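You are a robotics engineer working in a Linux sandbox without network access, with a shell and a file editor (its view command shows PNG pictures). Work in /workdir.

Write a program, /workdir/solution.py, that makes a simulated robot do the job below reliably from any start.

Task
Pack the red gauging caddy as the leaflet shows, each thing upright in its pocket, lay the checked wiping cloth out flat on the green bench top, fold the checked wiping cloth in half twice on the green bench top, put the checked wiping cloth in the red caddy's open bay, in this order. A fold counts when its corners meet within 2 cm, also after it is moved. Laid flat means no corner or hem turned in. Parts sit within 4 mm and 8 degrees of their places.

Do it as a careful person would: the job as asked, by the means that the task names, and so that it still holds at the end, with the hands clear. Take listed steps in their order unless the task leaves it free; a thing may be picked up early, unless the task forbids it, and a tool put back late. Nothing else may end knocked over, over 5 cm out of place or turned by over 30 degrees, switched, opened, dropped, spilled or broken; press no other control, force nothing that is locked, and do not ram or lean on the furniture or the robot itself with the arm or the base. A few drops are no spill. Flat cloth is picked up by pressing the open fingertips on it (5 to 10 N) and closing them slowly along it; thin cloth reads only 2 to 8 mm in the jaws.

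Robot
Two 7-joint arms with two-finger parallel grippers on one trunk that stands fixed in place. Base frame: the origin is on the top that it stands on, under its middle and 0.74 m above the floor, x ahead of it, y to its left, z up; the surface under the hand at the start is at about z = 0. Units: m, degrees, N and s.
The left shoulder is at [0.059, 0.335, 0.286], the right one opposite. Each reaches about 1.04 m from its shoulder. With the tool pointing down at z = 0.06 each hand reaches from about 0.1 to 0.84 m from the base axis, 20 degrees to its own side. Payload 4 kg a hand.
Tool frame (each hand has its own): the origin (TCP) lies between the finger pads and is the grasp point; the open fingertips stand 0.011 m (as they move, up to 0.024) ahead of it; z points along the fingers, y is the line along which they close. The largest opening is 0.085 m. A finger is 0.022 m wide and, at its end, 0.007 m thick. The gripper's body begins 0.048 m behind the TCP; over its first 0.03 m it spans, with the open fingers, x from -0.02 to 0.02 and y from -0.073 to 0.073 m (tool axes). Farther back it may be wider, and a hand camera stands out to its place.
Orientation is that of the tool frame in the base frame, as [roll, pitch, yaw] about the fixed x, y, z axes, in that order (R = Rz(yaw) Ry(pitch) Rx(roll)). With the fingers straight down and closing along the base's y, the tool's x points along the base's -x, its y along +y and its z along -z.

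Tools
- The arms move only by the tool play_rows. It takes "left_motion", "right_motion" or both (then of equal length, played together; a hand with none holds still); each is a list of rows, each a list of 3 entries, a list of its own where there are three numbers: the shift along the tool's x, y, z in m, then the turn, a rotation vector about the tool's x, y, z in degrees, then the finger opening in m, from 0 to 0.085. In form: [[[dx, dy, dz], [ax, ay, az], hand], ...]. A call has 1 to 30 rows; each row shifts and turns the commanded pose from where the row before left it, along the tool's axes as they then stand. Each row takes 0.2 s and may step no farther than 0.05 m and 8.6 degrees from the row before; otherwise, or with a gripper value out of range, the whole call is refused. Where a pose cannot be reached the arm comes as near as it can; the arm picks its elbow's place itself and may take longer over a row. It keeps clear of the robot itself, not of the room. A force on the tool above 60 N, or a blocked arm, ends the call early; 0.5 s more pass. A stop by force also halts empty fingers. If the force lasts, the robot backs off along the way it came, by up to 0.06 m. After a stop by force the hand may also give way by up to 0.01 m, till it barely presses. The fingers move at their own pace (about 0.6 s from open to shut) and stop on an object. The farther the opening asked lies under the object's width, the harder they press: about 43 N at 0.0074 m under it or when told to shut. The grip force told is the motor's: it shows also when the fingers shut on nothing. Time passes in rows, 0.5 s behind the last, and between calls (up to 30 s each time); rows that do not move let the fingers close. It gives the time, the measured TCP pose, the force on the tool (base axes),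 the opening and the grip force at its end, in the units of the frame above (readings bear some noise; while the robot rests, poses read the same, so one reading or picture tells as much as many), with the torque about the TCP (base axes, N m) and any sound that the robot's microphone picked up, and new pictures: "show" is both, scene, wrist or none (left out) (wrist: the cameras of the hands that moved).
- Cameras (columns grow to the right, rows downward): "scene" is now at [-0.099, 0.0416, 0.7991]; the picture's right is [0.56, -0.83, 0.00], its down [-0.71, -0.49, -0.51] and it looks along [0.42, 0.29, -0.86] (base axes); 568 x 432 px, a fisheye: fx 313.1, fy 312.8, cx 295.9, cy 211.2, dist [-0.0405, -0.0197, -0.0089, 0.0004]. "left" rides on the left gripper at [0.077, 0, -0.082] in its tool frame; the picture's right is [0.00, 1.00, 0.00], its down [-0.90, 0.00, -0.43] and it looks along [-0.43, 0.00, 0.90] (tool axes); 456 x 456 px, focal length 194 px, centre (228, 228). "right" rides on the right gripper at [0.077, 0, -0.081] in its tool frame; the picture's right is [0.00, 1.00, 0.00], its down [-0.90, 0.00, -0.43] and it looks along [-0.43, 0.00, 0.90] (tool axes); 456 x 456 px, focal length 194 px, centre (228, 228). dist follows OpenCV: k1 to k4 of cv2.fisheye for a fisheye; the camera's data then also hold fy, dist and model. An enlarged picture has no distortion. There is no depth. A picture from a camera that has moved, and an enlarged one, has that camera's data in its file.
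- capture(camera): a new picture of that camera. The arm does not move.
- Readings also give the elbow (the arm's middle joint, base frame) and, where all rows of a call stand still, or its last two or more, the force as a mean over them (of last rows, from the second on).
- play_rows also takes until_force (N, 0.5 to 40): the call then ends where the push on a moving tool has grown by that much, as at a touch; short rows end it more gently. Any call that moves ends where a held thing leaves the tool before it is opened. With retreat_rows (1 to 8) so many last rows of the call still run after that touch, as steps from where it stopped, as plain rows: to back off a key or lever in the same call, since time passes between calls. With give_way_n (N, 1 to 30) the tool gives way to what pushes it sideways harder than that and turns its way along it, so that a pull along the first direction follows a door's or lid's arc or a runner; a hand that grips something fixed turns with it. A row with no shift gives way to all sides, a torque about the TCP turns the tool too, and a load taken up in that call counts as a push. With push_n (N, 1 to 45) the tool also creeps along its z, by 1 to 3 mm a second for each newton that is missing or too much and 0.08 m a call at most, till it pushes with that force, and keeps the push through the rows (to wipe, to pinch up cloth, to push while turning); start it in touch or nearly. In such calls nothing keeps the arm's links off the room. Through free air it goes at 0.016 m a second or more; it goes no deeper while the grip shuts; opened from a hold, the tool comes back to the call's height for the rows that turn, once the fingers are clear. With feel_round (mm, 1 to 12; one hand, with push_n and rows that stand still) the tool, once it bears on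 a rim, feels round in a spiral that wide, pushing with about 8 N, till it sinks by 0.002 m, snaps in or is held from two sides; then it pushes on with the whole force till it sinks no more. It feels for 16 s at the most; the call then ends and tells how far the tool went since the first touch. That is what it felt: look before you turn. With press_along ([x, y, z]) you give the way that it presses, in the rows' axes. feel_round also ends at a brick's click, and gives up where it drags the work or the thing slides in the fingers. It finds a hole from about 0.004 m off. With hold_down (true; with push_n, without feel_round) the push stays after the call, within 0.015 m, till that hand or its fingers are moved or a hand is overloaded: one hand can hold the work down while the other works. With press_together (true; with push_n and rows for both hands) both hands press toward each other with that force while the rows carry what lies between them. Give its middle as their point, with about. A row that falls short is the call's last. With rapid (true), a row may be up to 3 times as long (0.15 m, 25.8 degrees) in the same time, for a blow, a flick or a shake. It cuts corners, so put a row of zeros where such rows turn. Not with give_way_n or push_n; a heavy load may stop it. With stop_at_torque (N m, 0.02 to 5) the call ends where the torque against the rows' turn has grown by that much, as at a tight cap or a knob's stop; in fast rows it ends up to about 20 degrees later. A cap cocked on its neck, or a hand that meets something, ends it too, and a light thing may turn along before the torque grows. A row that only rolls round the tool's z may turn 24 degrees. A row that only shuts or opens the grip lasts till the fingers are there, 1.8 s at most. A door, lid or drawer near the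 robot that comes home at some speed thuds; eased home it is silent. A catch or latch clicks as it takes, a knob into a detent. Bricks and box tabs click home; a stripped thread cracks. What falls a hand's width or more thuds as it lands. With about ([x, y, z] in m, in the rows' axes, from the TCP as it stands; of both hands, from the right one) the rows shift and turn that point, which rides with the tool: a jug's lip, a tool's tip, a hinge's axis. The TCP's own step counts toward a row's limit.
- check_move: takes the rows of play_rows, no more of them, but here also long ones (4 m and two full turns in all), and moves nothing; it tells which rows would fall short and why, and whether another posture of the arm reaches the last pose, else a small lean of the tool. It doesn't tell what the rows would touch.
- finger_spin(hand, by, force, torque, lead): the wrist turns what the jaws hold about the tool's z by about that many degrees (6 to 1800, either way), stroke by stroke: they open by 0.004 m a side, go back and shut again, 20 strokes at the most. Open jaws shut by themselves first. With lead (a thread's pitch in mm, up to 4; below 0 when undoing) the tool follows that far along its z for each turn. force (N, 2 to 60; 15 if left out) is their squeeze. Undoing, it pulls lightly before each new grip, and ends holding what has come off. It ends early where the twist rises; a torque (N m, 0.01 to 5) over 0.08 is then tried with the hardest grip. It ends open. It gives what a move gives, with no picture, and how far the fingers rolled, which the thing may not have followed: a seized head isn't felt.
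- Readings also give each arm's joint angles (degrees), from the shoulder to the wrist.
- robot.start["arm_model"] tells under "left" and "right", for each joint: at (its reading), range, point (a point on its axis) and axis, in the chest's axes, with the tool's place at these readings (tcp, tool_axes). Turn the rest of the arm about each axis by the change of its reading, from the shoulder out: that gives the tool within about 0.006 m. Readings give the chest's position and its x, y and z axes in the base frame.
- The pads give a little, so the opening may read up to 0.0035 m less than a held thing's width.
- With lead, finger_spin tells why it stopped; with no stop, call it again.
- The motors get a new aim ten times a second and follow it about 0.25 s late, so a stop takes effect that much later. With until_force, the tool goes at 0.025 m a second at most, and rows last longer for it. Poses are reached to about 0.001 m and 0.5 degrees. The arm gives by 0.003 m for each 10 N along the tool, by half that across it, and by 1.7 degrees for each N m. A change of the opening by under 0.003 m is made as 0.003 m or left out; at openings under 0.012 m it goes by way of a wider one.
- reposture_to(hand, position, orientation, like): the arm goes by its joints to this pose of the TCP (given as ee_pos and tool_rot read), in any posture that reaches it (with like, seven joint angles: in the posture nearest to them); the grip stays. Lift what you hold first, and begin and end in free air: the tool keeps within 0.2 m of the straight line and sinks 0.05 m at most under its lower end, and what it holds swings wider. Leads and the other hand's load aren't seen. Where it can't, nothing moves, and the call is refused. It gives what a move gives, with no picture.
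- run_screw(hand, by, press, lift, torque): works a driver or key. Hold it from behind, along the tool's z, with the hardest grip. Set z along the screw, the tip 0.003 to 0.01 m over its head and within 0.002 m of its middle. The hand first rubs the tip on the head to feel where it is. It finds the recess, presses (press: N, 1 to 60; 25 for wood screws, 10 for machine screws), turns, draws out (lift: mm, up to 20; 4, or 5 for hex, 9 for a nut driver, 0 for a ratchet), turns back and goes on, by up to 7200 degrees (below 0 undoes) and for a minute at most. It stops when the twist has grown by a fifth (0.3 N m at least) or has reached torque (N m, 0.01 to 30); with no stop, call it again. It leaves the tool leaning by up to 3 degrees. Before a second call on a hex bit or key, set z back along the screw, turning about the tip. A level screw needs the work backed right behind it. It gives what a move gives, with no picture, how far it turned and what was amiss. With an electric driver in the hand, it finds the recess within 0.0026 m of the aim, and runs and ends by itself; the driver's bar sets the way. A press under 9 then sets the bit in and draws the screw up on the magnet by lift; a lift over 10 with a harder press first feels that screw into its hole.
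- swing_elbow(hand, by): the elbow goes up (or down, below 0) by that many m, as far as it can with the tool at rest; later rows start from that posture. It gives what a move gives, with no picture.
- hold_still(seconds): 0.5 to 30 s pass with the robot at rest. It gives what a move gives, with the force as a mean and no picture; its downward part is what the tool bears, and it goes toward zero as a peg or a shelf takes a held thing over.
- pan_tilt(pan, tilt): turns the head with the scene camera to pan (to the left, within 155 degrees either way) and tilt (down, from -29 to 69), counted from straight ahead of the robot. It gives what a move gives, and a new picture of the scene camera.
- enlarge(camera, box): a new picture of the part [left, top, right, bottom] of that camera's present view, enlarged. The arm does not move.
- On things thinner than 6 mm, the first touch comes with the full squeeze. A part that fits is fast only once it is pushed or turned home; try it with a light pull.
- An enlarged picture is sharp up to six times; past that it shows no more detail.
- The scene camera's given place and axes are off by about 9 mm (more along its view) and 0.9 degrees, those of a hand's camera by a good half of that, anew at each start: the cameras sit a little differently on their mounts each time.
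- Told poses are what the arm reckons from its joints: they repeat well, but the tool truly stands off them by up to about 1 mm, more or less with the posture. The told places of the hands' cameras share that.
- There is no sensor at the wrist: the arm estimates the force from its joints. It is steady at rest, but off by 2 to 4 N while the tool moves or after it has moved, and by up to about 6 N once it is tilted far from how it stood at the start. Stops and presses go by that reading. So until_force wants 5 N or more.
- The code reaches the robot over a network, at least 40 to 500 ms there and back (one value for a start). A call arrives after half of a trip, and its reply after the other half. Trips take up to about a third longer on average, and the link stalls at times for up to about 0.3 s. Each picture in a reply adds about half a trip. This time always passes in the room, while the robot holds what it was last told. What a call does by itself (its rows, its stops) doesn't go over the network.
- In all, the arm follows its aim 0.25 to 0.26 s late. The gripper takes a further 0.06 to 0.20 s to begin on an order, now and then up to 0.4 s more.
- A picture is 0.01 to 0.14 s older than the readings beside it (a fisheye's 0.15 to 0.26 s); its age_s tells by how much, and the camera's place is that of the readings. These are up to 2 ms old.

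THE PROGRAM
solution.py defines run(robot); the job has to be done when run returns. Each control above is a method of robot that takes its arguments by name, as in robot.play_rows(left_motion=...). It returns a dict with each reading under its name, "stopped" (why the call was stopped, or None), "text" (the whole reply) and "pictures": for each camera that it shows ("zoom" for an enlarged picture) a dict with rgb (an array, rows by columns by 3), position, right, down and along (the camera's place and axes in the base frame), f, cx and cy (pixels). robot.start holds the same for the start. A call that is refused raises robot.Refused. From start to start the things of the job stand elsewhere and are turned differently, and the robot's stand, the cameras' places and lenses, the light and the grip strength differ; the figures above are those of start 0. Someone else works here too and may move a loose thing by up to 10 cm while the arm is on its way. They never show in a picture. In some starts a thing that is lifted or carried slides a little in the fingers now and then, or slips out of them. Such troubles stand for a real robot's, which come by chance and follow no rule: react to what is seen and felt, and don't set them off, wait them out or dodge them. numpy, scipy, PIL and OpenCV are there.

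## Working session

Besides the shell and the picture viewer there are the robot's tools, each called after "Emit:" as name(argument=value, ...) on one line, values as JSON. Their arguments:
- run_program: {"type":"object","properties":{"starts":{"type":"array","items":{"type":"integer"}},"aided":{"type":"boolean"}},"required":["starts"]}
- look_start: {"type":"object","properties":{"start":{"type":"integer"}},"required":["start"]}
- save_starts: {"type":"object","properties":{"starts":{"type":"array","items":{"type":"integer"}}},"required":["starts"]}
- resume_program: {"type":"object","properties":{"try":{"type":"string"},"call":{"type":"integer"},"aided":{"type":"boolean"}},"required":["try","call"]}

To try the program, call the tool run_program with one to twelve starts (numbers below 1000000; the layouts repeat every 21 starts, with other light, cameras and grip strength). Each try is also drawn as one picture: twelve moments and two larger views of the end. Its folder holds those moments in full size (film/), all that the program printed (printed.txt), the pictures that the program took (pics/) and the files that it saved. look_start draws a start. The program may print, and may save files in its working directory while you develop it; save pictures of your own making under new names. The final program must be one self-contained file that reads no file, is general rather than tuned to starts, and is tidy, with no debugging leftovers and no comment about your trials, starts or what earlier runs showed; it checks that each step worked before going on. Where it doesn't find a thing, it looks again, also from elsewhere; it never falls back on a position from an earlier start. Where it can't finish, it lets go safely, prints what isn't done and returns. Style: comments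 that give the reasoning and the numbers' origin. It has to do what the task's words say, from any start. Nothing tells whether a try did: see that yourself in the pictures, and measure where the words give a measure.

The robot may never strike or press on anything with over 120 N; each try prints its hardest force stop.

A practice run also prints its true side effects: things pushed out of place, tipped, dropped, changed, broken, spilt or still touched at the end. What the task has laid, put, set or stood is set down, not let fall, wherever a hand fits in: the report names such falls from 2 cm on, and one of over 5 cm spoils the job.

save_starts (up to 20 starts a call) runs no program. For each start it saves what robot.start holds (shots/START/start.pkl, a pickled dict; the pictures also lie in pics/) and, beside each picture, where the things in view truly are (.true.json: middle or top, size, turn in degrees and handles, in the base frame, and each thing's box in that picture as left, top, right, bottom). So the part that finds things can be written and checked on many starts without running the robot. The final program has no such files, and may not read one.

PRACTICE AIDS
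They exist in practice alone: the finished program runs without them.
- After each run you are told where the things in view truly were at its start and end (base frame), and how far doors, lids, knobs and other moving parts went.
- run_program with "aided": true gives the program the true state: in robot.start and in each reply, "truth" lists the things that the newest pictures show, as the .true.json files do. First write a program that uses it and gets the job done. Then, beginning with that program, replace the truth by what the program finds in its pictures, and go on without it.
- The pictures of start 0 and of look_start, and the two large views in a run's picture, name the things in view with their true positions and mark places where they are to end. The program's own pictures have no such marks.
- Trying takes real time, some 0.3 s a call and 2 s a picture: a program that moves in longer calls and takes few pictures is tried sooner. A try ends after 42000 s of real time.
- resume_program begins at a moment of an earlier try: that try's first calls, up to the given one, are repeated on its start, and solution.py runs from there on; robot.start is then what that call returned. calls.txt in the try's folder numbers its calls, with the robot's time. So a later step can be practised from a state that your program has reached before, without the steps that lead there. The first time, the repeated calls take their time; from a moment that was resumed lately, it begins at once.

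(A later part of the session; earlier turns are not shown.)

```bash
cd /workdir; cat lib4.py lib5.py lib6.py e17.py; grep -n "def mountain1" -A45 e15.py
```

```text
import os
def ticket(n,tag):
    try:
        for i in range(100):
            try: os.mkdir('/tmp/ticket_%s_%d'%(tag,i)); return i%n
            except FileExistsError: pass
    except Exception as e: log('ticket',e)
    return int.from_bytes(os.urandom(2),'big')%n
P4=[(3,0),(2,0),(1,0)]
def spread(b,tag):
    C=corners(b.last); D=np.linalg.norm(C[:,None]-C[None],axis=2); Q=(C-[C[0,0],C[0,1],0])@BM.T
    log('%-6s max %.0f | %s | open %.2f top %.0f'%(tag,D.max()*1000,' '.join(mm(Q[k]) for k in(0,3,2,1)),cloth(b.last)['lies_open'],cloth(b.last)['top_z']*1000))
def strip(b):
    C=corners(b.last); e=unit(flat(C[0]+C[3]-C[1]-C[2])); return C,e,np.cross(Z,e)
def valley2(b,a,ins,w,h,aim,F=8):
    C,e,d=strip(b); p=flat(C[1]+C[2])/2+d*a+e*ins; psi=az(e)-90; nip(b,'left',p,ori(psi),w,F)
    q=flat(C[0]+C[3])/2+d*a-e*aim; swing(b,p,q,h,psi,0,zend=0.012); spread(b,'end'); spy(b,q,40)
    release(b,0,e); spread(b,'let go'); iron(b,q-e*0.045,e,0.08); spread(b,'F2'); spy(b,q-e*0.03,40); top(b,'f2')
    C=corners(b.last); return flat(C[0]+C[3])/2+d*0.08-e*0.162,e
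def mount2(b,pre,a,w,F,v=0.146):
    C,e,d=strip(b); R=ori(az(e)-90); m=flat(C.mean(0))
    for s in pre:
        nip(b,'left',m+d*s,R,w,F); b.go('left',[(b.pose('left')[0]+Z*0.002,R,w),(m+d*s+Z*0.06,R,w)]); spy(b,m,45)
    p=m+d*a; nip(b,'left',p,R,w,F); spy(b,p,45); R1=ori(-45); v+=a-0.08
    b.go('left',[(p+Z*0.10,R,0),(p+Z*0.18,R,0),(uv(0.86,v,0.18),R1,0)],step=0.015); spread(b,'hang'); spy(b,uv(0.86,v,0.1),50)
    path=[(0.845,0.135),(0.80,0.125),(0.745,0.095),(0.69,0.05),(0.65,0.01)]
    b.go('left',[(uv(u,v,z+0.024),R1,0) for u,z in path],step=0.02)
    release(b,0,U); spread(b,'F2'); spy(b,uv(0.72,0.146),45); top(b,'f2')
    return uv(0.65-0.015,0.146),U
def stow3(b,s,e,w,ins,press,h=0.075):
    """s: middle of the spine's outer side"""
    R=ori(az(e)-90); p=s+e*ins
    if press: nip(b,'left',p,R,w,z0=0.05)
    else:
        t=at_tip(p+Z*0.008,R,w); b.go('left',[(t+Z*0.05,R,w),(t,R,w)],step=0.02); b.go('left',[(at_tip(p+Z*0.008,R,x),R,float(x)) for x in list(np.arange(w-0.009,0.011,-0.009))+[0,0]])
        log('  soft',b.last['left_grip_width'])
    spread(b,'held'); spy(b,p,40)
    def at(u,z,v=0.146):
        t=uv(u,v); R=ori(-45,near_lean(t,z+0.024)); return (t+Z*z-R[:,2]*0.024,R,0)
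    b.go('left',[at(p@U-0.02,0.03,p@V),at(0.61,h)] if p@U>0.70 else [at(p@U-0.01,0.055)],step=0.012); spread(b,'lifted')
    b.go('left',[at(0.58,h),at(0.52,h)],step=0.012); spread(b,'wall'); spy(b,uv(0.6,0.146,0.05),70)
    way=[at(0.48,h),at(0.43,0.05),at(0.392,0.016)]; b.go('left',way,step=0.012)
    t,R,_=way[-1]; b.go('left',[(t,R,0.03),(t,R,0.03),(t-R[:,2]*0.08,R,0.03)],step=0.015); spread(b,'BAY')
    top(b,'bay',uv(0.50,0.146),0.22)
def absl(b,tag):
    C=corners(b.last)@BM.T; log('%-6s abs'%tag,' '.join(mm(C[k]) for k in(0,3,2,1)))
def nip(b,h,p,R,w,force=6,z0=0.04,end=0.0):
    p=flat(p); b.go(h,[(at_tip(p+Z*z0,R,w),R,w),(at_tip(p+Z*0.009,R,w),R,w)])
    b.go(h,[(at_tip(p-Z*0.006,R,w),R,w)],until_force=5.0); q=b.pose(h)[0]; z=q[2]-at_tip(p,R,w)[2]
    ws=list(np.arange(w-0.009,max(0.011,end+0.003),-0.009))+[end]
    r=b.last=b.r.play_rows(**{h+'_motion':[[[0,0,0],[0,0,0],w]]*2+[[[0,0,0],[0,0,0],float(x)] for x in ws]},push_n=force,press_along=(R.T@-Z).tolist()); b.g[h]=end
    log('  nip',h,'w %.0f touch %.1f -> %.1f'%(w*1000,z*1000,r[h+'_grip_width']*1000),r['stopped'] or '')
    return r[h+'_grip_width']
def mountain1(b,w,lean,drift):
    C=corners(b.last); m,th=square(C); e=dirn(th); d=np.cross(Z,e)
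    pl,pr=m+e*(L/2-0.014),m-e*(L/2-0.016); RL,RR=ori(th+180),ori(th+180,-e*lean)
    nip(b,'left',pl,RL,w)
    b.go('right',[(at_tip(pr-d*0.05-e*0.02+Z*0.17,RR),RR,w),(at_tip(pr+Z*0.09,RR),RR,w)]); nip(b,'right',pr,RR,w)
    def both(path,g=0.0,**k): go2(b,[(at_tip(pl-e*0.001+d*s+Z*z+e*t,RL),RL,g) for s,z,t in path],[(at_tip(pr+e*0.001+d*s+Z*z+e*t,RR),RR,g) for s,z,t in path],**k)
    t0=-max(drift,0)
    both([(-0.01,0.04,0),(-0.06,0.11,t0/2),(-0.11,0.155,t0),(-0.135,0.155,t0)]); absl(b,'hang')
    both([(s,z,t0+drift*min(1,(s+0.135)/0.11)) for s,z in[(-0.13,0.14),(-0.09,0.12),(-0.04,0.08),(0.01,0.035),(0.03,0.008)]],step=0.012)
    t=t0+drift; both([(0.03,0.008,t),(0.03,0.008,t),(0.03,0.06,t)],0.03); offs(b,'M1 drift %.0f'%(drift*1000),[(2,1),(3,0)],-d)
    b.go('right',[(at_tip(pr-d*0.02-e*0.03+Z*0.17,RR),RR,0)]); b.go('right',[(uv(0.30,-0.08,0.22),b.Rspy,0)]); b.cam=b.r.capture(camera='right')['pictures']['right']
    top(b,'m1')
def valley2(b,a,ins,w,F,h):
    C,e,d=strip(b); absl(b,'strip'); p=flat(C[1]+C[2])/2+d*a+e*ins; psi=az(e)-90; nip(b,'left',p,ori(psi),w,F); absl(b,'nipped'); spy(b,p,30)
    C=corners(b.last); q=flat(C[0]+C[3])/2+d*a-e*(ins+w/2+0.008); log('  q',mm(q@BM.T))
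    swing(b,p,q,h,psi,0,zend=0.012); absl(b,'end'); spy(b,q,40)
    release(b,0,e); spread(b,'let go'); spy(b,q,40); iron(b,q-e*0.02,e,0.08); spread(b,'F2'); absl(b,'F2'); spy(b,q-e*0.03,40); top(b,'f2')
    C=corners(b.last); m=flat(C[0]+C[3])/2+d*0.08-e*0.08; M=uv(0.70,0.146)
    slide(b,m,d,M,wrap(45-az(e))*1.3); spread(b,'slid'); absl(b,'slid')
    return M-U*0.082,U
def mount2(b,a,w,F,end=0.0,v=0.146):
    C,e,d=strip(b); R=ori(az(e)-90); m=flat(C.mean(0))
    p=m+d*a; nip(b,'left',p,R,w,F,end=end); spy(b,p,45); R1=ori(-45); v+=a-0.08
    b.go('left',[(p+Z*0.10,R,end),(p+Z*0.19,R,end),(uv(0.86,v,0.19),R1,end)],step=0.015); spread(b,'hang'); spy(b,uv(0.86,v,0.1),50)
    path=[(0.845,0.14),(0.80,0.125),(0.745,0.095),(0.69,0.05),(0.64,0.01)]
    b.go('left',[(uv(u,v,z+0.024),R1,end) for u,z in path],step=0.02)
    release(b,0,U); spread(b,'F2'); absl(b,'F2'); spy(b,uv(0.72,0.146),45); top(b,'f2')
    return uv(0.64-0.017,0.146),U
PATHS=[[(0,.24),(.03,.20),(.09,.17),(.17,.11),(.25,.05),(.30,.012)],
       [(0,.24),(.01,.20),(.05,.16),(.12,.09),(.20,.025),(.22,.012),(.30,.012)],
       [(0,.24),(.02,.2),(.06,.15),(.12,.08),(.27,.07),(.30,.012)]]
def tipat(t,R): return (at_tip(t,R),R,0)
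def lay(b,p0,dv,R,k,tag,side=0.0):
    c=np.cross(Z,dv)
    b.go('left',[tipat(p0+dv*s+c*side*s+Z*z,R) for s,z in PATHS[k]],step=0.02); spread(b,tag+' P%d'%k)
    return p0+(dv+c*side)*PATHS[k][-1][0]
def rehang(b,q,p0,R):
    b.go('left',[tipat(q+(p0-q)*0.25+Z*0.12,R),tipat(q+(p0-q)*0.6+Z*0.22,R),tipat(p0+Z*0.26,R),tipat(p0+Z*0.25,R)],step=0.03); spread(b,'hang')
def cone(b,a,w,tau,ks):
    C,e,d=strip(b); R=ori(az(e)-90); p=flat(C.mean(0))+d*a; nip(b,'left',p,R,w,8); spy(b,p,45)
    p0=uv(0.80,-0.05); R1=ori(az(-U),-U*tau)
    b.go('left',[tipat(p+Z*0.08-d*0.01,R),tipat(p+Z*0.17-d*0.04,ori(az(e)-90,-d*tau*0.6)),tipat(p+Z*0.26-d*0.07,ori(az(e)-90,-d*tau)),tipat(p0+Z*0.26,R1),tipat(p0+Z*0.25,R1)],step=0.025)
    spread(b,'hang'); spy(b,p0+Z*0.13,60)
    q=lay(b,p0,V,R1,ks[0],'L1'); spy(b,q-V*0.1,50); rehang(b,q,p0,R1)
    q=lay(b,p0,V,R1,ks[1],'L2')
    t=b.pose('left')[0]; b.go('left',[(t,R1,0.03),(t,R1,0.03),(t-R1[:,2]*0.07,R1,0.03)],step=0.02); spread(b,'F2'); top(b,'f2'); spy(b,q-V*0.1,50)
    return q,p0
def cone2(b,q,p0,off,w,k):
    R=ori(az(-U)); nip(b,'left',q+V*off,R,w,6,z0=0.05); spy(b,q,35); spread(b,'held'); rehang(b,q,p0,R); spy(b,p0+Z*0.13,60)
    q=lay(b,p0,V,R,k,'L3'); spy(b,q-V*0.1,50); rehang(b,q,p0,R)
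    Y=unit(U+V); R=ori(180); c=uv(0.455,0.146)
    b.go('left',[tipat(uv(0.6,0.1,0.30),ori(200)),tipat(c-Y*0.11+Z*0.30,R)],step=0.03); spread(b,'over')
    b.go('left',[tipat(c+Y*s+Z*z,R) for s,z in[(-.11,.24),(-.09,.205),(-.03,.16),(.04,.09),(.085,.04),(.098,.016)]],step=0.015); spread(b,'down')
    t=b.pose('left')[0]; b.go('left',[(t,R,0.025),(t,R,0.025),(t+Z*0.07,R,0.025)],step=0.02); spread(b,'BAY'); top(b,'bay',uv(0.50,0.146),0.22)
EDGE=0.28
class Abort(Exception): pass
def need(ok,why):
    if not ok: log('ABORT',why); raise Abort(why)
SH={'left':BASE['left']+Z*0.286,'right':BASE['right']+Z*0.286}
def wdist(h,p,R): return np.linalg.norm(p-R[:,2]*0.31-SH[h])
def pre(b):
    watch(b); b.Rspy=b.pose('right')[1]
    C=corners(b.last); m,th=square(C,(1,3))
    slide(b,m,flat(C[3]-C[1]),uv(0.80,0.09),np.clip(1.3*(45+12-th),-35,25))
    flapA(b,0.65,0.03,0.006); open_flap(b,0,0.8,0.01,0.5)
    place(b,uv(0.785,0.098),56); need(cloth(b.last)['lies_open']>0.94,'not flat')
    mountain1(b,0.038,42)
def place(b,M,TH):
    for i in range(5):
        C=corners(b.last); m,th=square(C); log('FLAT m',mm(m@BM.T),'th %.0f'%(th-45),'short',mm([L/2**.5-np.linalg.norm(flat(C[k])-m) for k in range(4)]),'z',mm(C[:,2]),cloth(b.last)['lies_open'],cloth(b.last)['top_z'])
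        err=TH-th; off=(M-dirn(TH)*0.142)-(m-dirn(th)*0.142)
        if i==4 or abs(off@U)<0.008 and abs(off@V)<0.014 and abs(err)<5: return
        d=unit(M-m); o=d*min(0.05,np.linalg.norm(M-m))
        slide2(b,m+o,np.cross(Z,d),[(M+rotz(o,err),err+np.clip(err*1.2,-12,12))])
def slide2(b,p,d,legs,w=0.085,F=7,z0=0.03):
    psi=head(p,d,180-legs[-1][1]/2); touch(b,p,ori(psi),w,z0); z=b.pose('left')[0][2]
    b.go('left',[(flat(q)+Z*z,ori(psi+a),w) for q,a in legs],step=0.010,turn=5,push_n=F)
    p,R=b.pose('left'); b.go('left',[(p+Z*0.055,R,w)])
def mountain1(b,w,lean):
    C=corners(b.last); m,th=square(C); e=dirn(th); d=np.cross(Z,e)
    pl,pr=m+e*(L/2-0.014),m-e*(L/2-0.016); RL,RR=ori(th+180,-e*18),ori(th+180,-e*lean)
    s0=0.0
    while wdist('right',at_tip(pr+d*(0.03+s0),RR),RR)>0.708 and s0>-0.03: s0-=0.005
    log('  M1 pr',mm(pr@BM.T),'s0',s0,'wrist %.3f'%wdist('right',at_tip(pr+d*(0.03+s0),RR),RR)); need(s0>-0.03,'reach')
    need(nip(b,'left',pl,RL,w)>0.0012,'left pinch')
    b.go('right',[(at_tip(pr-d*0.05-e*0.04+Z*0.17,RR),RR,w),(at_tip(pr+Z*0.09,RR),RR,w)]); need(nip(b,'right',pr,RR,w)>0.0012,'right pinch')
    def both(path,g=0.0,**k): go2(b,[(at_tip(pl-e*0.001+d*(s+s0*(z>0.05 or s>0))+Z*z,RL),RL,g) for s,z in path],[(at_tip(pr+e*0.001+d*(s+s0*(z>0.05 or s>0))+Z*z,RR),RR,g) for s,z in path],**k)
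    both([(-0.01,0.04),(-0.06,0.11),(-0.11,0.155),(-0.135,0.155)]); absl(b,'hang')
    both([(-0.13,0.14),(-0.09,0.12),(-0.04,0.08),(0.01,0.035),(0.03,0.008)],step=0.012)
    both([(0.03,0.008),(0.03,0.008),(0.03,0.06)],0.03); offs(b,'M1',[(2,1),(3,0)],-d)
    b.go('right',[(at_tip(pr-d*0.02-e*0.05+Z*0.17,RR),RR,0)]); b.go('right',[(uv(0.30,-0.08,0.22),b.Rspy,0)]); b.cam=b.r.capture(camera='right')['pictures']['right']
    C=corners(b.last); need(np.linalg.norm(C[0]-C[3])<0.05 and np.linalg.norm(C[1]-C[2])<0.05,'fold 1')
def turn_strip(b,M,TH):
    for i in range(4):
        C,e,d=strip(b); m=flat(C.mean(0))+d*0.08; err=wrap(TH-az(e)); fix=[0,3] if TH<0 else [1,2]
        if i: m=flat(C[fix].mean(0))+d*0.08+e*L/2*(-1 if TH<0 else 1)
        log('STRIP off',mm((m-M)@BM.T),'err %.0f'%err,'len %.0f'%(np.linalg.norm(C[0]+C[3]-C[1]-C[2])*500)); offs(b,'  ',[(2,1),(3,0)],-d)
        if abs(err)<5 and abs((m-M)@V)<0.004 and abs((m-M)@U)<0.02: return
        need(i<3,'strip not placed')
        if i==0: a=err+np.clip(err,-3,3); slide2(b,m,e,[(M-V*0.05+U*0.025,a),(M,a)])
        else: slide2(b,m,e,[(M,err+np.clip(err*0.5,-4,4))])
        spy(b,M,60)
def faces(b,t,e,down=10,w=0.06,pics=True):
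    R=ori(head(t,e,180),-e*(90-down)); c=t-R[:,2]*0.024; s=c-e*0.035; need(wdist('left',s,R)<0.715,'face reach')
    p=b.pose('left')[0]
    b.go('left',[(flat(p)*0.3+flat(s)*0.7+Z*0.10,R,w),(s+Z*0.05,R,w),(s,R,w),(s-Z*0.004,R,w)]); b.go('left',[(c-Z*0.004,R,w)],step=0.02)
    if pics: spy(b,t,25)
    b.go('left',[(c-Z*0.002,R,0.04),(c,R,0.02)]+[(c,R,0)]*4)
    log('  faces %.1f'%(b.last['left_grip_width']*1000),'F',b.last['left_ft_force']); need(0.001<b.last['left_grip_width']<0.015,'faces')
    return split(R)[0]
RISE=[[(.004,.018,40),(.016,.035,70),(.038,.052,95),(.07,.078,105),(.10,.103,108)],
      [(.005,.016,45),(.020,.030,85),(.045,.045,115),(.08,.072,122),(.108,.10,120)],
      [(.002,.018,45),(.010,.038,80),(.028,.060,100),(.055,.087,105),(.09,.112,108)]]
def fold2(b,k,h=0.92,p1=120,aim=0.0,a=0.083):
    C,e,d=strip(b); fix=[0,3]
    if e@V>0: e=-e; fix=[1,2]
    far=flat(C[fix].mean(0))+d*a; t=far+e*(EDGE+0.005-far@V)/(e@V)+Z*0.002
    g=L-np.linalg.norm(flat(t-far)); log('  held length %.0f'%(g*1000)); absl(b,'strip')
    psi=faces(b,t,e); absl(b,'held')
    C=corners(b.last); q=flat(C[fix].mean(0))+d*a-e*(g-aim); r=np.linalg.norm(flat(q-t))/2; n=unit(flat(q-t))
    def at(x,z,p): R=ori(psi,e*(p-90)); return (flat(t)+n*x+Z*z-R[:,2]*0.024,R,0)
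    P=RISE[k]; b.go('left',[at(*x) for x in P[:3]],step=0.015); spy(b,t+e*0.06+Z*0.04,45)
    b.go('left',[at(*x) for x in P[3:]]+[at(r,h*r+0.004,P[-1][2])],step=0.015); spy(b,t+e*0.12+Z*0.06,50); absl(b,'apex')
    b.go('left',[at(r+r*np.sin(x),h*r*np.cos(x)+0.004+0.014*np.sin(x),P[-1][2]+(p1-P[-1][2])*x/1.571) for x in np.radians([15,30,45,60,75,90])],step=0.015); spread(b,'end'); spy(b,q-e*0.04,40)
    draw(b); spread(b,'F2'); absl(b,'F2'); spy(b,q-e*0.05,40)
    return e,d
def draw(b,w=0.038,back=0.045):
    p,R=b.pose('left'); b.go('left',[(p,R,w),(p,R,w),(p,R,w),(p-R[:,2]*back,R,w),(p-R[:,2]*back+Z*0.04,R,w)],step=0.015)
def stow4(b,e,d,kind,k,path,over=0.032):
    """kind 0: by the second spine, 1: by the long hems, 2: by the short hems"""
    C=corners(b.last); need(np.linalg.norm(C[:,None]-C[None],axis=2).max()<0.07,'fold 2'); m=flat(C.mean(0))+d*0.080-e*0.078
    out=[-e,-d,e][kind]; turn=wrap(az(V)-az(out)); a=turn+np.clip(turn,-3,3); u0=0.74
    M=uv(u0,EDGE+over-0.08); slide2(b,m,d if kind!=1 else e,[(uv(u0,0.15),a),(M,a)],z0=0.05); spread(b,'slid'); absl(b,'slid'); spy(b,M,45)
    if kind: log('  over %.0f'%((corners(b.last).mean(0)@V-EDGE)*1000))
    t=uv(u0,EDGE+0.005,0.004); psi=faces(b,t,-V,w=0.065); spread(b,'held')
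    def at(p,psi,lean): R=ori(psi,lean); return (p-R[:,2]*0.024,R,0)
    b.go('left',[at(flat(t)-V*x+Z*z,psi,V*(90-min(p,[90,80][k]))) for x,z,p in RISE[2]+[(0.125,0.15,90),(0.135,0.19,90)]],step=0.015); spread(b,'hang'); spy(b,uv(u0,.15,.12),50)
    v=0.146; psi=135; g=over-0.005; ue=0.535-g; H=0.16-g
    b.go('left',[at(uv(.62,v,.195),psi,U*5),at(uv(.50,v,.195),psi,U*15),at(uv(.395,v,.185),psi,U*22)],step=0.025); spread(b,'over'); absl(b,'over')
    P=[[(.39,H+.01),(.398,H-.012),(.43,H-.04),(.47,.05),(ue,.016)],
       [(.39,H+.01),(.395,H-.005),(.42,H-.02),(.465,.08),(ue-.008,.05),(ue,.016)]][path]
    b.go('left',[at(uv(u,v,z),psi,U*(22-8*i/(len(P)-1))) for i,(u,z) in enumerate(P)],step=0.012); spread(b,'down'); log('F',b.last['left_ft_force'])
    p,R=b.pose('left'); q=p+Z*0.004-U*0.006; b.go('left',[(p,R,0.025),(q,R,0.04),(q,R,0.04),(q+Z*0.03,R,0.04),(q+Z*0.08,R,0.04)],step=0.012)
    spread(b,'BAY'); absl(b,'BAY'); log('outline',[mm(np.array(c)@BM.T) for c in cloth(b.last)['corners']])
    top(b,'bay',uv(0.50,0.146),0.22)
def plough(b,k,kind,h):
    C=corners(b.last); T=sq(*square(C,(1,3))); (e,n),(e1,n1),d=hems(C,k,T); D=np.linalg.norm(flat(T[k]-C[k])); bi=unit(e+n)
    p=[flat(C[k])+bi*0.02+d*max(0,D/2-0.065),flat(C[k])-d*0.015,flat(C[k])+bi*0.012][kind]; q=T[k]+d*0.012
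    w=0.0; R=ori(head(p,d,180)); z=h+tip(w)+0.0
    b.go('left',[(p+Z*0.07,R,w),(p+Z*z,R,w)]); b.go('left',[((p+q)/2+Z*z,R,w)],step=0.015); spy(b,(p+q)/2,35)
    b.go('left',[(q+Z*z,R,w),(q+Z*0.07,R,w)],step=0.015); spy(b,(p+q)/2,45)
    C1=corners(b.last); T=sq(*square(C1,(1,3))); err=np.linalg.norm(flat(C1[k]-T[k]))
    log('STROKE',kind,h,'D %.0f -> err %.0f z %.0f open %.2f moved %.0f'%(D*1000,err*1000,C1[k,2]*1000,cloth(b.last)['lies_open'],np.linalg.norm(C1[3]-C[3])*1000)); return err
def tow(b,k,by):
    C=corners(b.last); m,th=square(C); o=unit(flat(C[k])-m); p=flat(C[k])-o*0.05
    slide2(b,p,np.cross(Z,o),[(p+o*by,0)],w=0.04); C=corners(b.last); log('TOW',k,'d13 %.0f d02 %.0f'%(np.linalg.norm(C[1]-C[3])*1000,np.linalg.norm(C[0]-C[2])*1000),cloth(b.last)['lies_open'])
def place(b,P):
    for i in range(5):
        C=corners(b.last); m,th=square(C); log('FLAT m',mm(m@BM.T),'th %.0f'%(th-45),'short',mm([L/2**.5-np.linalg.norm(flat(C[k])-m) for k in range(4)]),'z',mm(C[:,2]),cloth(b.last)['lies_open'],cloth(b.last)['top_z'])
        err=np.clip(th,45+3,45+20)-th; off=P-(m-dirn(th+err)*0.142)
        if i==4 or abs(off@U)<0.008 and abs(off@V)<0.014 and 43<th<70: return
        d=unit(off); o=d*0.07
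        slide2(b,m+o,np.cross(Z,d),[(m+off+rotz(o,err),err*1.6)])
def pre(b,kind,h,towing):
    watch(b); b.Rspy=b.pose('right')[1]; top(b,'start')
    C=corners(b.last); m,th=square(C,(1,3)); err=45+20-th
    slide2(b,m,flat(C[3]-C[1]),[(uv(0.80,0.095),err+np.clip(err*0.4,-6,6))]); log('TURNED %.0f -> %.0f'%(th-45,square(corners(b.last),(1,3))[1]-45)); top(b,'slid')
    flapA(b,0.65,0.03,0.006)
    for i in range(2):
        if plough(b,0,kind,h)<0.025: break
    else: open_flap(b,0,0.8,0.01,0.5)
    top(b,'open')
    if towing or cloth(b.last)['lies_open']<0.95: tow(b,1,0.025)
    place(b,uv(0.645,0.072)); need(cloth(b.last)['lies_open']>0.9,'not flat')
    mountain1(b,0.038)
def mountain1(b,w):
    C=corners(b.last); m,th=square(C); e=dirn(th); d=np.cross(Z,e)
    pl,pr=m+e*(L/2-0.014),m-e*(L/2-0.016); span=L-0.032
    def hands(p,th,z,lean):
        e=dirn(th); RL,RR=ori(th+180,-e*18),ori(th+180,-e*lean); return (at_tip(p+e*span+Z*z,RL),RL),(at_tip(p+Z*z,RR),RR)
    lean=next(a for a in range(38,60) if wdist('right',*hands(pr,th,0,a)[1])<0.703)
    (_,RL),(_,RR)=hands(pr,th,0,lean); log('  M1 pr',mm(pr@BM.T),'lean',lean); need(lean<49,'reach')
    need(nip(b,'left',pl,RL,w)>0.0012,'left pinch')
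    b.go('right',[(at_tip(pr-d*0.05-e*0.04+Z*0.16,RR),RR,w),(at_tip(pr-e*0.01+Z*0.08,RR),RR,w)]); need(nip(b,'right',pr,RR,w)>0.0012,'right pinch')
    p1=uv(0.64,0.066); th1=55; d1=dirn(th1+90)
    def both(path,g=0.0,**k):
        W=[hands(pr+(p1-pr)*f+d1*s,th+(th1-th)*f,z,lean+(42-lean)*f) for s,z,f in path]; go2(b,[(*x[0],g) for x in W],[(*x[1],g) for x in W],**k)
    both([(-0.01,0.04,0),(-0.06,0.11,.5),(-0.11,0.155,1),(-0.135,0.155,1)]); absl(b,'hang')
    both([(-0.13,0.14,1),(-0.09,0.12,1),(-0.04,0.08,1),(0.01,0.035,1),(0.03,0.008,1)],step=0.012)
    both([(0.03,0.008,1),(0.03,0.008,1),(0.03,0.06,1)],0.03); offs(b,'M1',[(2,1),(3,0)],-d1)
    RR=b.pose('right')[1]; b.go('right',[(at_tip(p1-d1*0.02-e*0.05+Z*0.17,RR),RR,0)]); b.go('right',[(uv(0.30,-0.08,0.22),b.Rspy,0)]); b.cam=b.r.capture(camera='right')['pictures']['right']
    C=corners(b.last); need(np.linalg.norm(C[0]-C[3])<0.05 and np.linalg.norm(C[1]-C[2])<0.05,'fold 1')
def fold2(b,k,a,twist,h=0.92,p1=120,aim=-0.005,side=0.006):
    C,e,d=strip(b); e=-e; fix=[1,2]
    far=flat(C[fix].mean(0))+d*a; t=far+e*(EDGE+0.005-far@V)/(e@V)+Z*0.002
    g=L-np.linalg.norm(flat(t-far)); log('  held length %.0f'%(g*1000)); absl(b,'strip')
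    psi=faces(b,t,e,15); absl(b,'held')
    C=corners(b.last); q=flat(C[fix].mean(0))+d*(a-side)-e*(g-aim); r=np.linalg.norm(flat(q-t))/2; n=unit(flat(q-t))
    sg=np.sign(np.cross(d,e)[2])
    def at(x,z,p):
        f=np.clip(min(x/0.03,(2*r-x)/0.08),0,1); R=ori(psi,e*(p-90)); R=Rot.from_rotvec(-R[:,2]*sg*twist*f,degrees=True).as_matrix()@R
        return (flat(t)+n*x+Z*z-R[:,2]*0.024,R,0)
    P=RISE[k]; b.go('left',[at(*x) for x in P]+[at(r,h*r+0.004,P[-1][2])],step=0.015); spy(b,t+e*0.12+Z*0.06,50); absl(b,'apex')
    W=[at(r+r*np.sin(x),h*r*np.cos(x)+0.004+0.014*np.sin(x),P[-1][2]+(p1-P[-1][2])*x/1.571) for x in np.radians([15,30,45,60,75,90])]
    b.go('left',W[:4],step=0.015); spy(b,q-e*0.04+Z*0.03,40); b.go('left',W[4:],step=0.015); spread(b,'end')
    draw(b); spread(b,'F2'); absl(b,'F2'); spy(b,q-e*0.05,40)
    return e,d
def land(b,h,p,R,w):
    p=flat(p); b.go(h,[(at_tip(p+Z*0.04,R,w),R,w),(at_tip(p+Z*0.009,R,w),R,w)])
    b.go(h,[(at_tip(p-Z*0.006,R,w),R,w)],until_force=5.0); return b.pose(h)[0][2]-at_tip(p,R,w)[2]
def mountain1(b,w,shift):
    C=corners(b.last); m,th=square(C); e=dirn(th); d=np.cross(Z,e)
    far=flat(C[0]+C[3])/2; near=flat(C[1]+C[2])/2; near=near-d*np.clip(np.linalg.norm(flat(C[0]-C[3]))-np.linalg.norm(flat(C[1]-C[2])),0,0.006)/2
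    log('  mids',mm([(far-m)@e,(far-m)@d,(near-m)@e,(near-m)@d]),'hems %.0f %.0f'%(np.linalg.norm(flat(C[0]-C[3]))*1000,np.linalg.norm(flat(C[1]-C[2]))*1000))
    th=az(far-near); e=dirn(th); d=np.cross(Z,e)
    pl,pr=far-e*0.014-d*shift,near+e*0.016-d*shift; span=np.linalg.norm(pl-pr)-0.002
    def hands(p,th,z,lean):
        e=dirn(th); RL,RR=ori(th+180,-e*18),ori(th+180,-e*lean); return (at_tip(p+e*span+Z*z,RL),RL),(at_tip(p+Z*z,RR),RR)
    lean=next(a for a in range(38,60) if wdist('right',*hands(pr,th,0,a)[1])<0.703)
    (_,RL),(_,RR)=hands(pr,th,0,lean); log('  M1 pr',mm(pr@BM.T),'lean',lean); need(lean<49,'reach')
    zl=land(b,'left',pl,RL,w)
    b.go('right',[(at_tip(pr-d*0.05-e*0.04+Z*0.16,RR),RR,w),(at_tip(pr-e*0.01+Z*0.08,RR),RR,w)]); zr=land(b,'right',pr,RR,w)
    log('  landed %.1f %.1f'%(zl*1000,zr*1000),mm((b.pose('left')[0]-at_tip(pl,RL,w))@BM.T),mm((b.pose('right')[0]-at_tip(pr,RR,w))@BM.T),b.last['left_ft_force'],b.last['right_ft_force'])
    rows=[[[0,0,0],[0,0,0],float(x)] for x in [w,w]+list(np.arange(w-0.009,0.011,-0.009))+[0,0]]
    r=b.last=b.r.play_rows(left_motion=rows,right_motion=rows); b.g={'left':0,'right':0}
    log('  nips %.1f %.1f'%(r['left_grip_width']*1000,r['right_grip_width']*1000),r['left_ft_force'],r['right_ft_force'],r['stopped'])
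    b.r.enlarge(camera='left',box=[168,200,288,320]); b.r.enlarge(camera='right',box=[168,200,288,320])
    need(min(r['left_grip_width'],r['right_grip_width'])>0.0013,'pinch')
    p1=uv(0.64,0.066); th1=55; d1=dirn(th1+90)
    def both(path,g=0.0,**k):
        W=[hands(pr+(p1-pr)*f+d1*s,th+(th1-th)*f,z,lean+(42-lean)*f) for s,z,f in path]; go2(b,[(*x[0],g) for x in W],[(*x[1],g) for x in W],**k)
    both([(-0.01,0.04,0),(-0.06,0.11,.5),(-0.11,0.155,1),(-0.135,0.155,1)]); absl(b,'hang')
    both([(-0.13,0.14,1),(-0.09,0.12,1),(-0.04,0.08,1),(0.01,0.035,1),(0.03,0.008,1)],step=0.012); offs(b,'M0',[(2,1),(3,0)],-d1)
    both([(0.03,0.008,1)]*4+[(0.03,0.06,1)],0.04); offs(b,'M1',[(2,1),(3,0)],-d1)
    RR=b.pose('right')[1]; b.go('right',[(at_tip(p1-d1*0.02-e*0.05+Z*0.17,RR),RR,0)]); b.go('right',[(uv(0.30,-0.08,0.22),b.Rspy,0)]); b.cam=b.r.capture(camera='right')['pictures']['right']
    C=corners(b.last); need(np.linalg.norm(C[0]-C[3])<0.05 and np.linalg.norm(C[1]-C[2])<0.05,'fold 1')
def tipat2(p,psi,lean): R=ori(psi,lean); return (p-R[:,2]*0.024,R,0)
def stow9(b,e,d,off,diag,over=0.032):
    C=corners(b.last); need(np.linalg.norm(C[:,None]-C[None],axis=2).max()<0.07,'fold 2'); m=flat(C.mean(0))+d*0.080-e*0.078
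    turn=wrap(az(V)-az(-d)); a=turn+np.clip(turn,-3,3); u0=0.71
    M=uv(u0,EDGE+over-0.08); slide2(b,m,e,[(uv(u0,0.15),a),(M,a)],z0=0.05); spread(b,'slid'); absl(b,'slid'); top(b,'over')
    uc=corners(b.last).mean(0)@U; ug=uc-0.079+off
    t=uv(ug,EDGE+0.005,0.004); psi=faces(b,t,-V,12,w=0.065,pics=False); spread(b,'held')
    b.go('left',[tipat2(flat(t)-V*x+Z*z,psi,V*(90-min(p,90))) for x,z,p in RISE[2]+[(0.115,0.16,90),(0.10,0.22,90)]],step=0.015); spread(b,'hang')
    ue=0.455+off
    b.go('left',[tipat2(uv(0.60,0.29,0.225),psi,Z*0),tipat2(uv(ue+diag,0.32,0.22),psi,Z*0),tipat2(uv(ue+diag,0.31,0.185),psi,Z*0)],step=0.025); spread(b,'over'); spy(b,uv(ue-0.04,.29,.10),80)
    P=[(uv(ue+diag*f,v),z) for v,z,f in[(.25,.165,.9),(.19,.125,.6),(.13,.07,.3),(.08,.016,0)]]; W=[tipat2(p+Z*z,psi,near_lean(p,z+0.024)) for p,z in P]
    b.go('left',W[:2],step=0.015); spread(b,'wall'); spy(b,uv(ue-0.04,.22,.07),80); b.go('left',W[2:],step=0.012); spread(b,'down'); spy(b,uv(ue-0.04,.15,.03),110)
    p,R=b.pose('left'); q=p+Z*0.003+V*0.016; b.go('left',[(p+V*0.007,R,0.018),(q,R,0.036),(q,R,0.036),(q,R,0.036),(q+Z*0.03,R,0.036),(q+Z*0.08,R,0.036)],step=0.012)
    spread(b,'BAY'); absl(b,'BAY'); log('outline',[mm(np.array(c)@BM.T) for c in cloth(b.last)['corners']])
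    top(b,'bay',uv(0.50,0.146),0.22)
def pre(b,kind,h,w,shift):
    watch(b); b.Rspy=b.pose('right')[1]; top(b,'start')
    C=corners(b.last); m,th=square(C,(1,3)); err=45+20-th
    slide2(b,m,flat(C[3]-C[1]),[(uv(0.79,0.095),err+np.clip(err*0.4,-6,6))]); top(b,'slid')
    flapA(b,0.65,0.03,0.006)
    for i in range(3):
        C=corners(b.last); m,th=square(C,(1,3))
        if sq(m,th)[0]@V>EDGE+0.015: slide2(b,m-V*0.04,U,[(uv(0.79,0.09)-V*0.04,0)]); top(b,'back')
        err=plough(b,0,kind if i==0 else 1,h if i==0 else 0.0055); top(b,'stroked')
        if err<0.025 and corners(b.last)[0,2]<0.02: break
    tow(b,1,0.025); top(b,'towed')
    place(b,uv(0.645,0.072)); need(cloth(b.last)['lies_open']>0.9,'not flat'); top(b,'flat')
    R=ori(235,-dirn(55)*40); b.last=b.r.reposture_to(hand='right',position=uv(0.45,0.02,0.22).tolist(),orientation=Rot.from_matrix(R).as_euler('xyz',degrees=True).tolist(),like=[65,40,25,85,-30,35,13]); log('POST',b.last['right_joint angles'])
    mountain1(b,w,shift)
def run(robot):
    global L
    L=0.316
    b=Bot(robot); v=ticket(12,'e17'); w=[0.040,0.045][v%2]; shift=[-0.002,0.002,0.0][(v//2)%3]; off=[0.035,0.048][v//6]; diag=[0,-0.035,-0.035,0][v%4]; a=[0.05,0.06][(v//3)%2]
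    log('VAR w',w,'shift',shift,'a',a,'off',off,'diag',diag)
    try:
        pre(b,0,0.008,w,shift); top(b,'strip')
        turn_strip(b,uv(0.735,EDGE+0.034-0.158),135); top(b,'edge')
        e,d=fold2(b,1,a,15,aim=-0.002,side=0.003); top(b,'f2'); stow9(b,e,d,off,diag)
    except Abort: pass
1:def mountain1(b,w,shift):
2-    C=corners(b.last); m,th=square(C); e=dirn(th); d=np.cross(Z,e); m=m-d*shift
3-    pl,pr=m+e*(L/2-0.014),m-e*(L/2-0.016); span=L-0.032
4-    def hands(p,th,z,lean):
5-        e=dirn(th); RL,RR=ori(th+180,-e*18),ori(th+180,-e*lean); return (at_tip(p+e*span+Z*z,RL),RL),(at_tip(p+Z*z,RR),RR)
6-    lean=next(a for a in range(38,60) if wdist('right',*hands(pr,th,0,a)[1])<0.703)
7-    (_,RL),(_,RR)=hands(pr,th,0,lean); log('  M1 pr',mm(pr@BM.T),'lean',lean); need(lean<49,'reach')
8-    need(nip(b,'left',pl,RL,w)>0.0012,'left pinch')
9-    b.go('right',[(at_tip(pr-d*0.05-e*0.04+Z*0.16,RR),RR,w),(at_tip(pr-e*0.01+Z*0.08,RR),RR,w)]); need(nip(b,'right',pr,RR,w)>0.0012,'right pinch')
10-    p1=uv(0.64,0.066); th1=55; d1=dirn(th1+90)
11-    def both(path,g=0.0,**k):
12-        W=[hands(pr+(p1-pr)*f+d1*s,th+(th1-th)*f,z,lean+(42-lean)*f) for s,z,f in path]; go2(b,[(*x[0],g) for x in W],[(*x[1],g) for x in W],**k)
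13-    both([(-0.01,0.04,0),(-0.06,0.11,.5),(-0.11,0.155,1),(-0.135,0.155,1)]); absl(b,'hang')
14-    both([(-0.13,0.14,1),(-0.09,0.12,1),(-0.04,0.08,1),(0.01,0.035,1),(0.03,0.008,1)],step=0.012); offs(b,'M0',[(2,1),(3,0)],-d1)
15-    both([(0.03,0.008,1)]*4+[(0.03,0.06,1)],0.04); offs(b,'M1',[(2,1),(3,0)],-d1)
16-    RR=b.pose('right')[1]; b.go('right',[(at_tip(p1-d1*0.02-e*0.05+Z*0.17,RR),RR,0)]); b.go('right',[(uv(0.30,-0.08,0.22),b.Rspy,0)]); b.cam=b.r.capture(camera='right')['pictures']['right']
17-    C=corners(b.last); need(np.linalg.norm(C[0]-C[3])<0.05 and np.linalg.norm(C[1]-C[2])<0.05,'fold 1')
18-def stow6(b,e,d,over,path):
19-    C=corners(b.last); need(np.linalg.norm(C[:,None]-C[None],axis=2).max()<0.07,'fold 2'); m=flat(C.mean(0))+d*0.080-e*0.077
20-    a=wrap(az(V)-az(-e)); u0=0.735
21-    M=uv(u0,EDGE+over-0.077); slide2(b,m,d,[(M,a)],z0=0.05); spread(b,'slid'); absl(b,'slid'); top(b,'over')
22-    log('outline',[mm(np.array(c)@BM.T) for c in cloth(b.last)['corners']])
23-    t=uv(u0,EDGE+0.005,0.004); psi=faces(b,t,-V,15,w=0.068); spread(b,'held')
24-    def at(p,psi,lean): R=ori(psi,lean); return (p-R[:,2]*0.024,R,0)
25-    b.go('left',[at(flat(t)-V*x+Z*z,psi,V*(90-min(p,90))) for x,z,p in RISE[2]+[(0.125,0.15,90),(0.135,0.18,90)]],step=0.015); spread(b,'hang'); spy(b,uv(u0,.15,.11),50)
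26-    u1=[0.70,0.68,0.80][path]; b.go('left',[at(uv(u1,0.146,0.18),315,Z*0)],step=0.025); spread(b,'turned'); absl(b,'turned'); spy(b,uv(u1,.15,.11),50)
27-    P=[[(.66,.165),(.58,.145),(.50,.10),(.44,.06),(.385,.016)],
28-       [(.60,.165),(.53,.14),(.47,.095),(.42,.052),(.385,.016)],
29-       [(.795,.14),(.74,.115),(.66,.085),(.58,.075),(.50,.072),(.44,.055),(.385,.016)]][path]
30-    W=[at(uv(u,0.146,z),315,near_lean(uv(u,0.146),z+0.024)) for u,z in P]
31-    b.go('left',W[:-2],step=0.015); spread(b,'wall'); spy(b,uv(0.54,0.146,0.06),70)
32-    b.go('left',W[-2:],step=0.012); spread(b,'down'); log('F',b.last['left_ft_force'])
33-    p,R=b.pose('left'); q=p+Z*0.004+U*0.006; b.go('left',[(p,R,0.02),(q,R,0.036),(q,R,0.036),(q,R,0.036),(q-R[:,2]*0.03,R,0.036),(q-R[:,2]*0.08,R,0.036)],step=0.012)
34-    spread(b,'BAY'); absl(b,'BAY'); log('outline',[mm(np.array(c)@BM.T) for c in cloth(b.last)['corners']])
35-    top(b,'bay',uv(0.50,0.146),0.22)
36-def pre(b,kind,h):
37-    watch(b); b.Rspy=b.pose('right')[1]; top(b,'start')
38-    C=corners(b.last); m,th=square(C,(1,3)); err=45+20-th
39-    slide2(b,m,flat(C[3]-C[1]),[(uv(0.79,0.095),err+np.clip(err*0.4,-6,6))]); top(b,'slid')
40-    flapA(b,0.65,0.03,0.006)
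41-    for i in range(3):
42-        C=corners(b.last); m,th=square(C,(1,3))
43-        if sq(m,th)[0]@V>EDGE+0.015: slide2(b,m-V*0.04,U,[(uv(0.79,0.09)-V*0.04,0)]); top(b,'back')
44-        err=plough(b,0,kind if i==0 else 1,h if i==0 else 0.0055); top(b,'stroked')
45-        if err<0.025 and corners(b.last)[0,2]<0.02: break
46-    tow(b,1,0.025); top(b,'towed')
```

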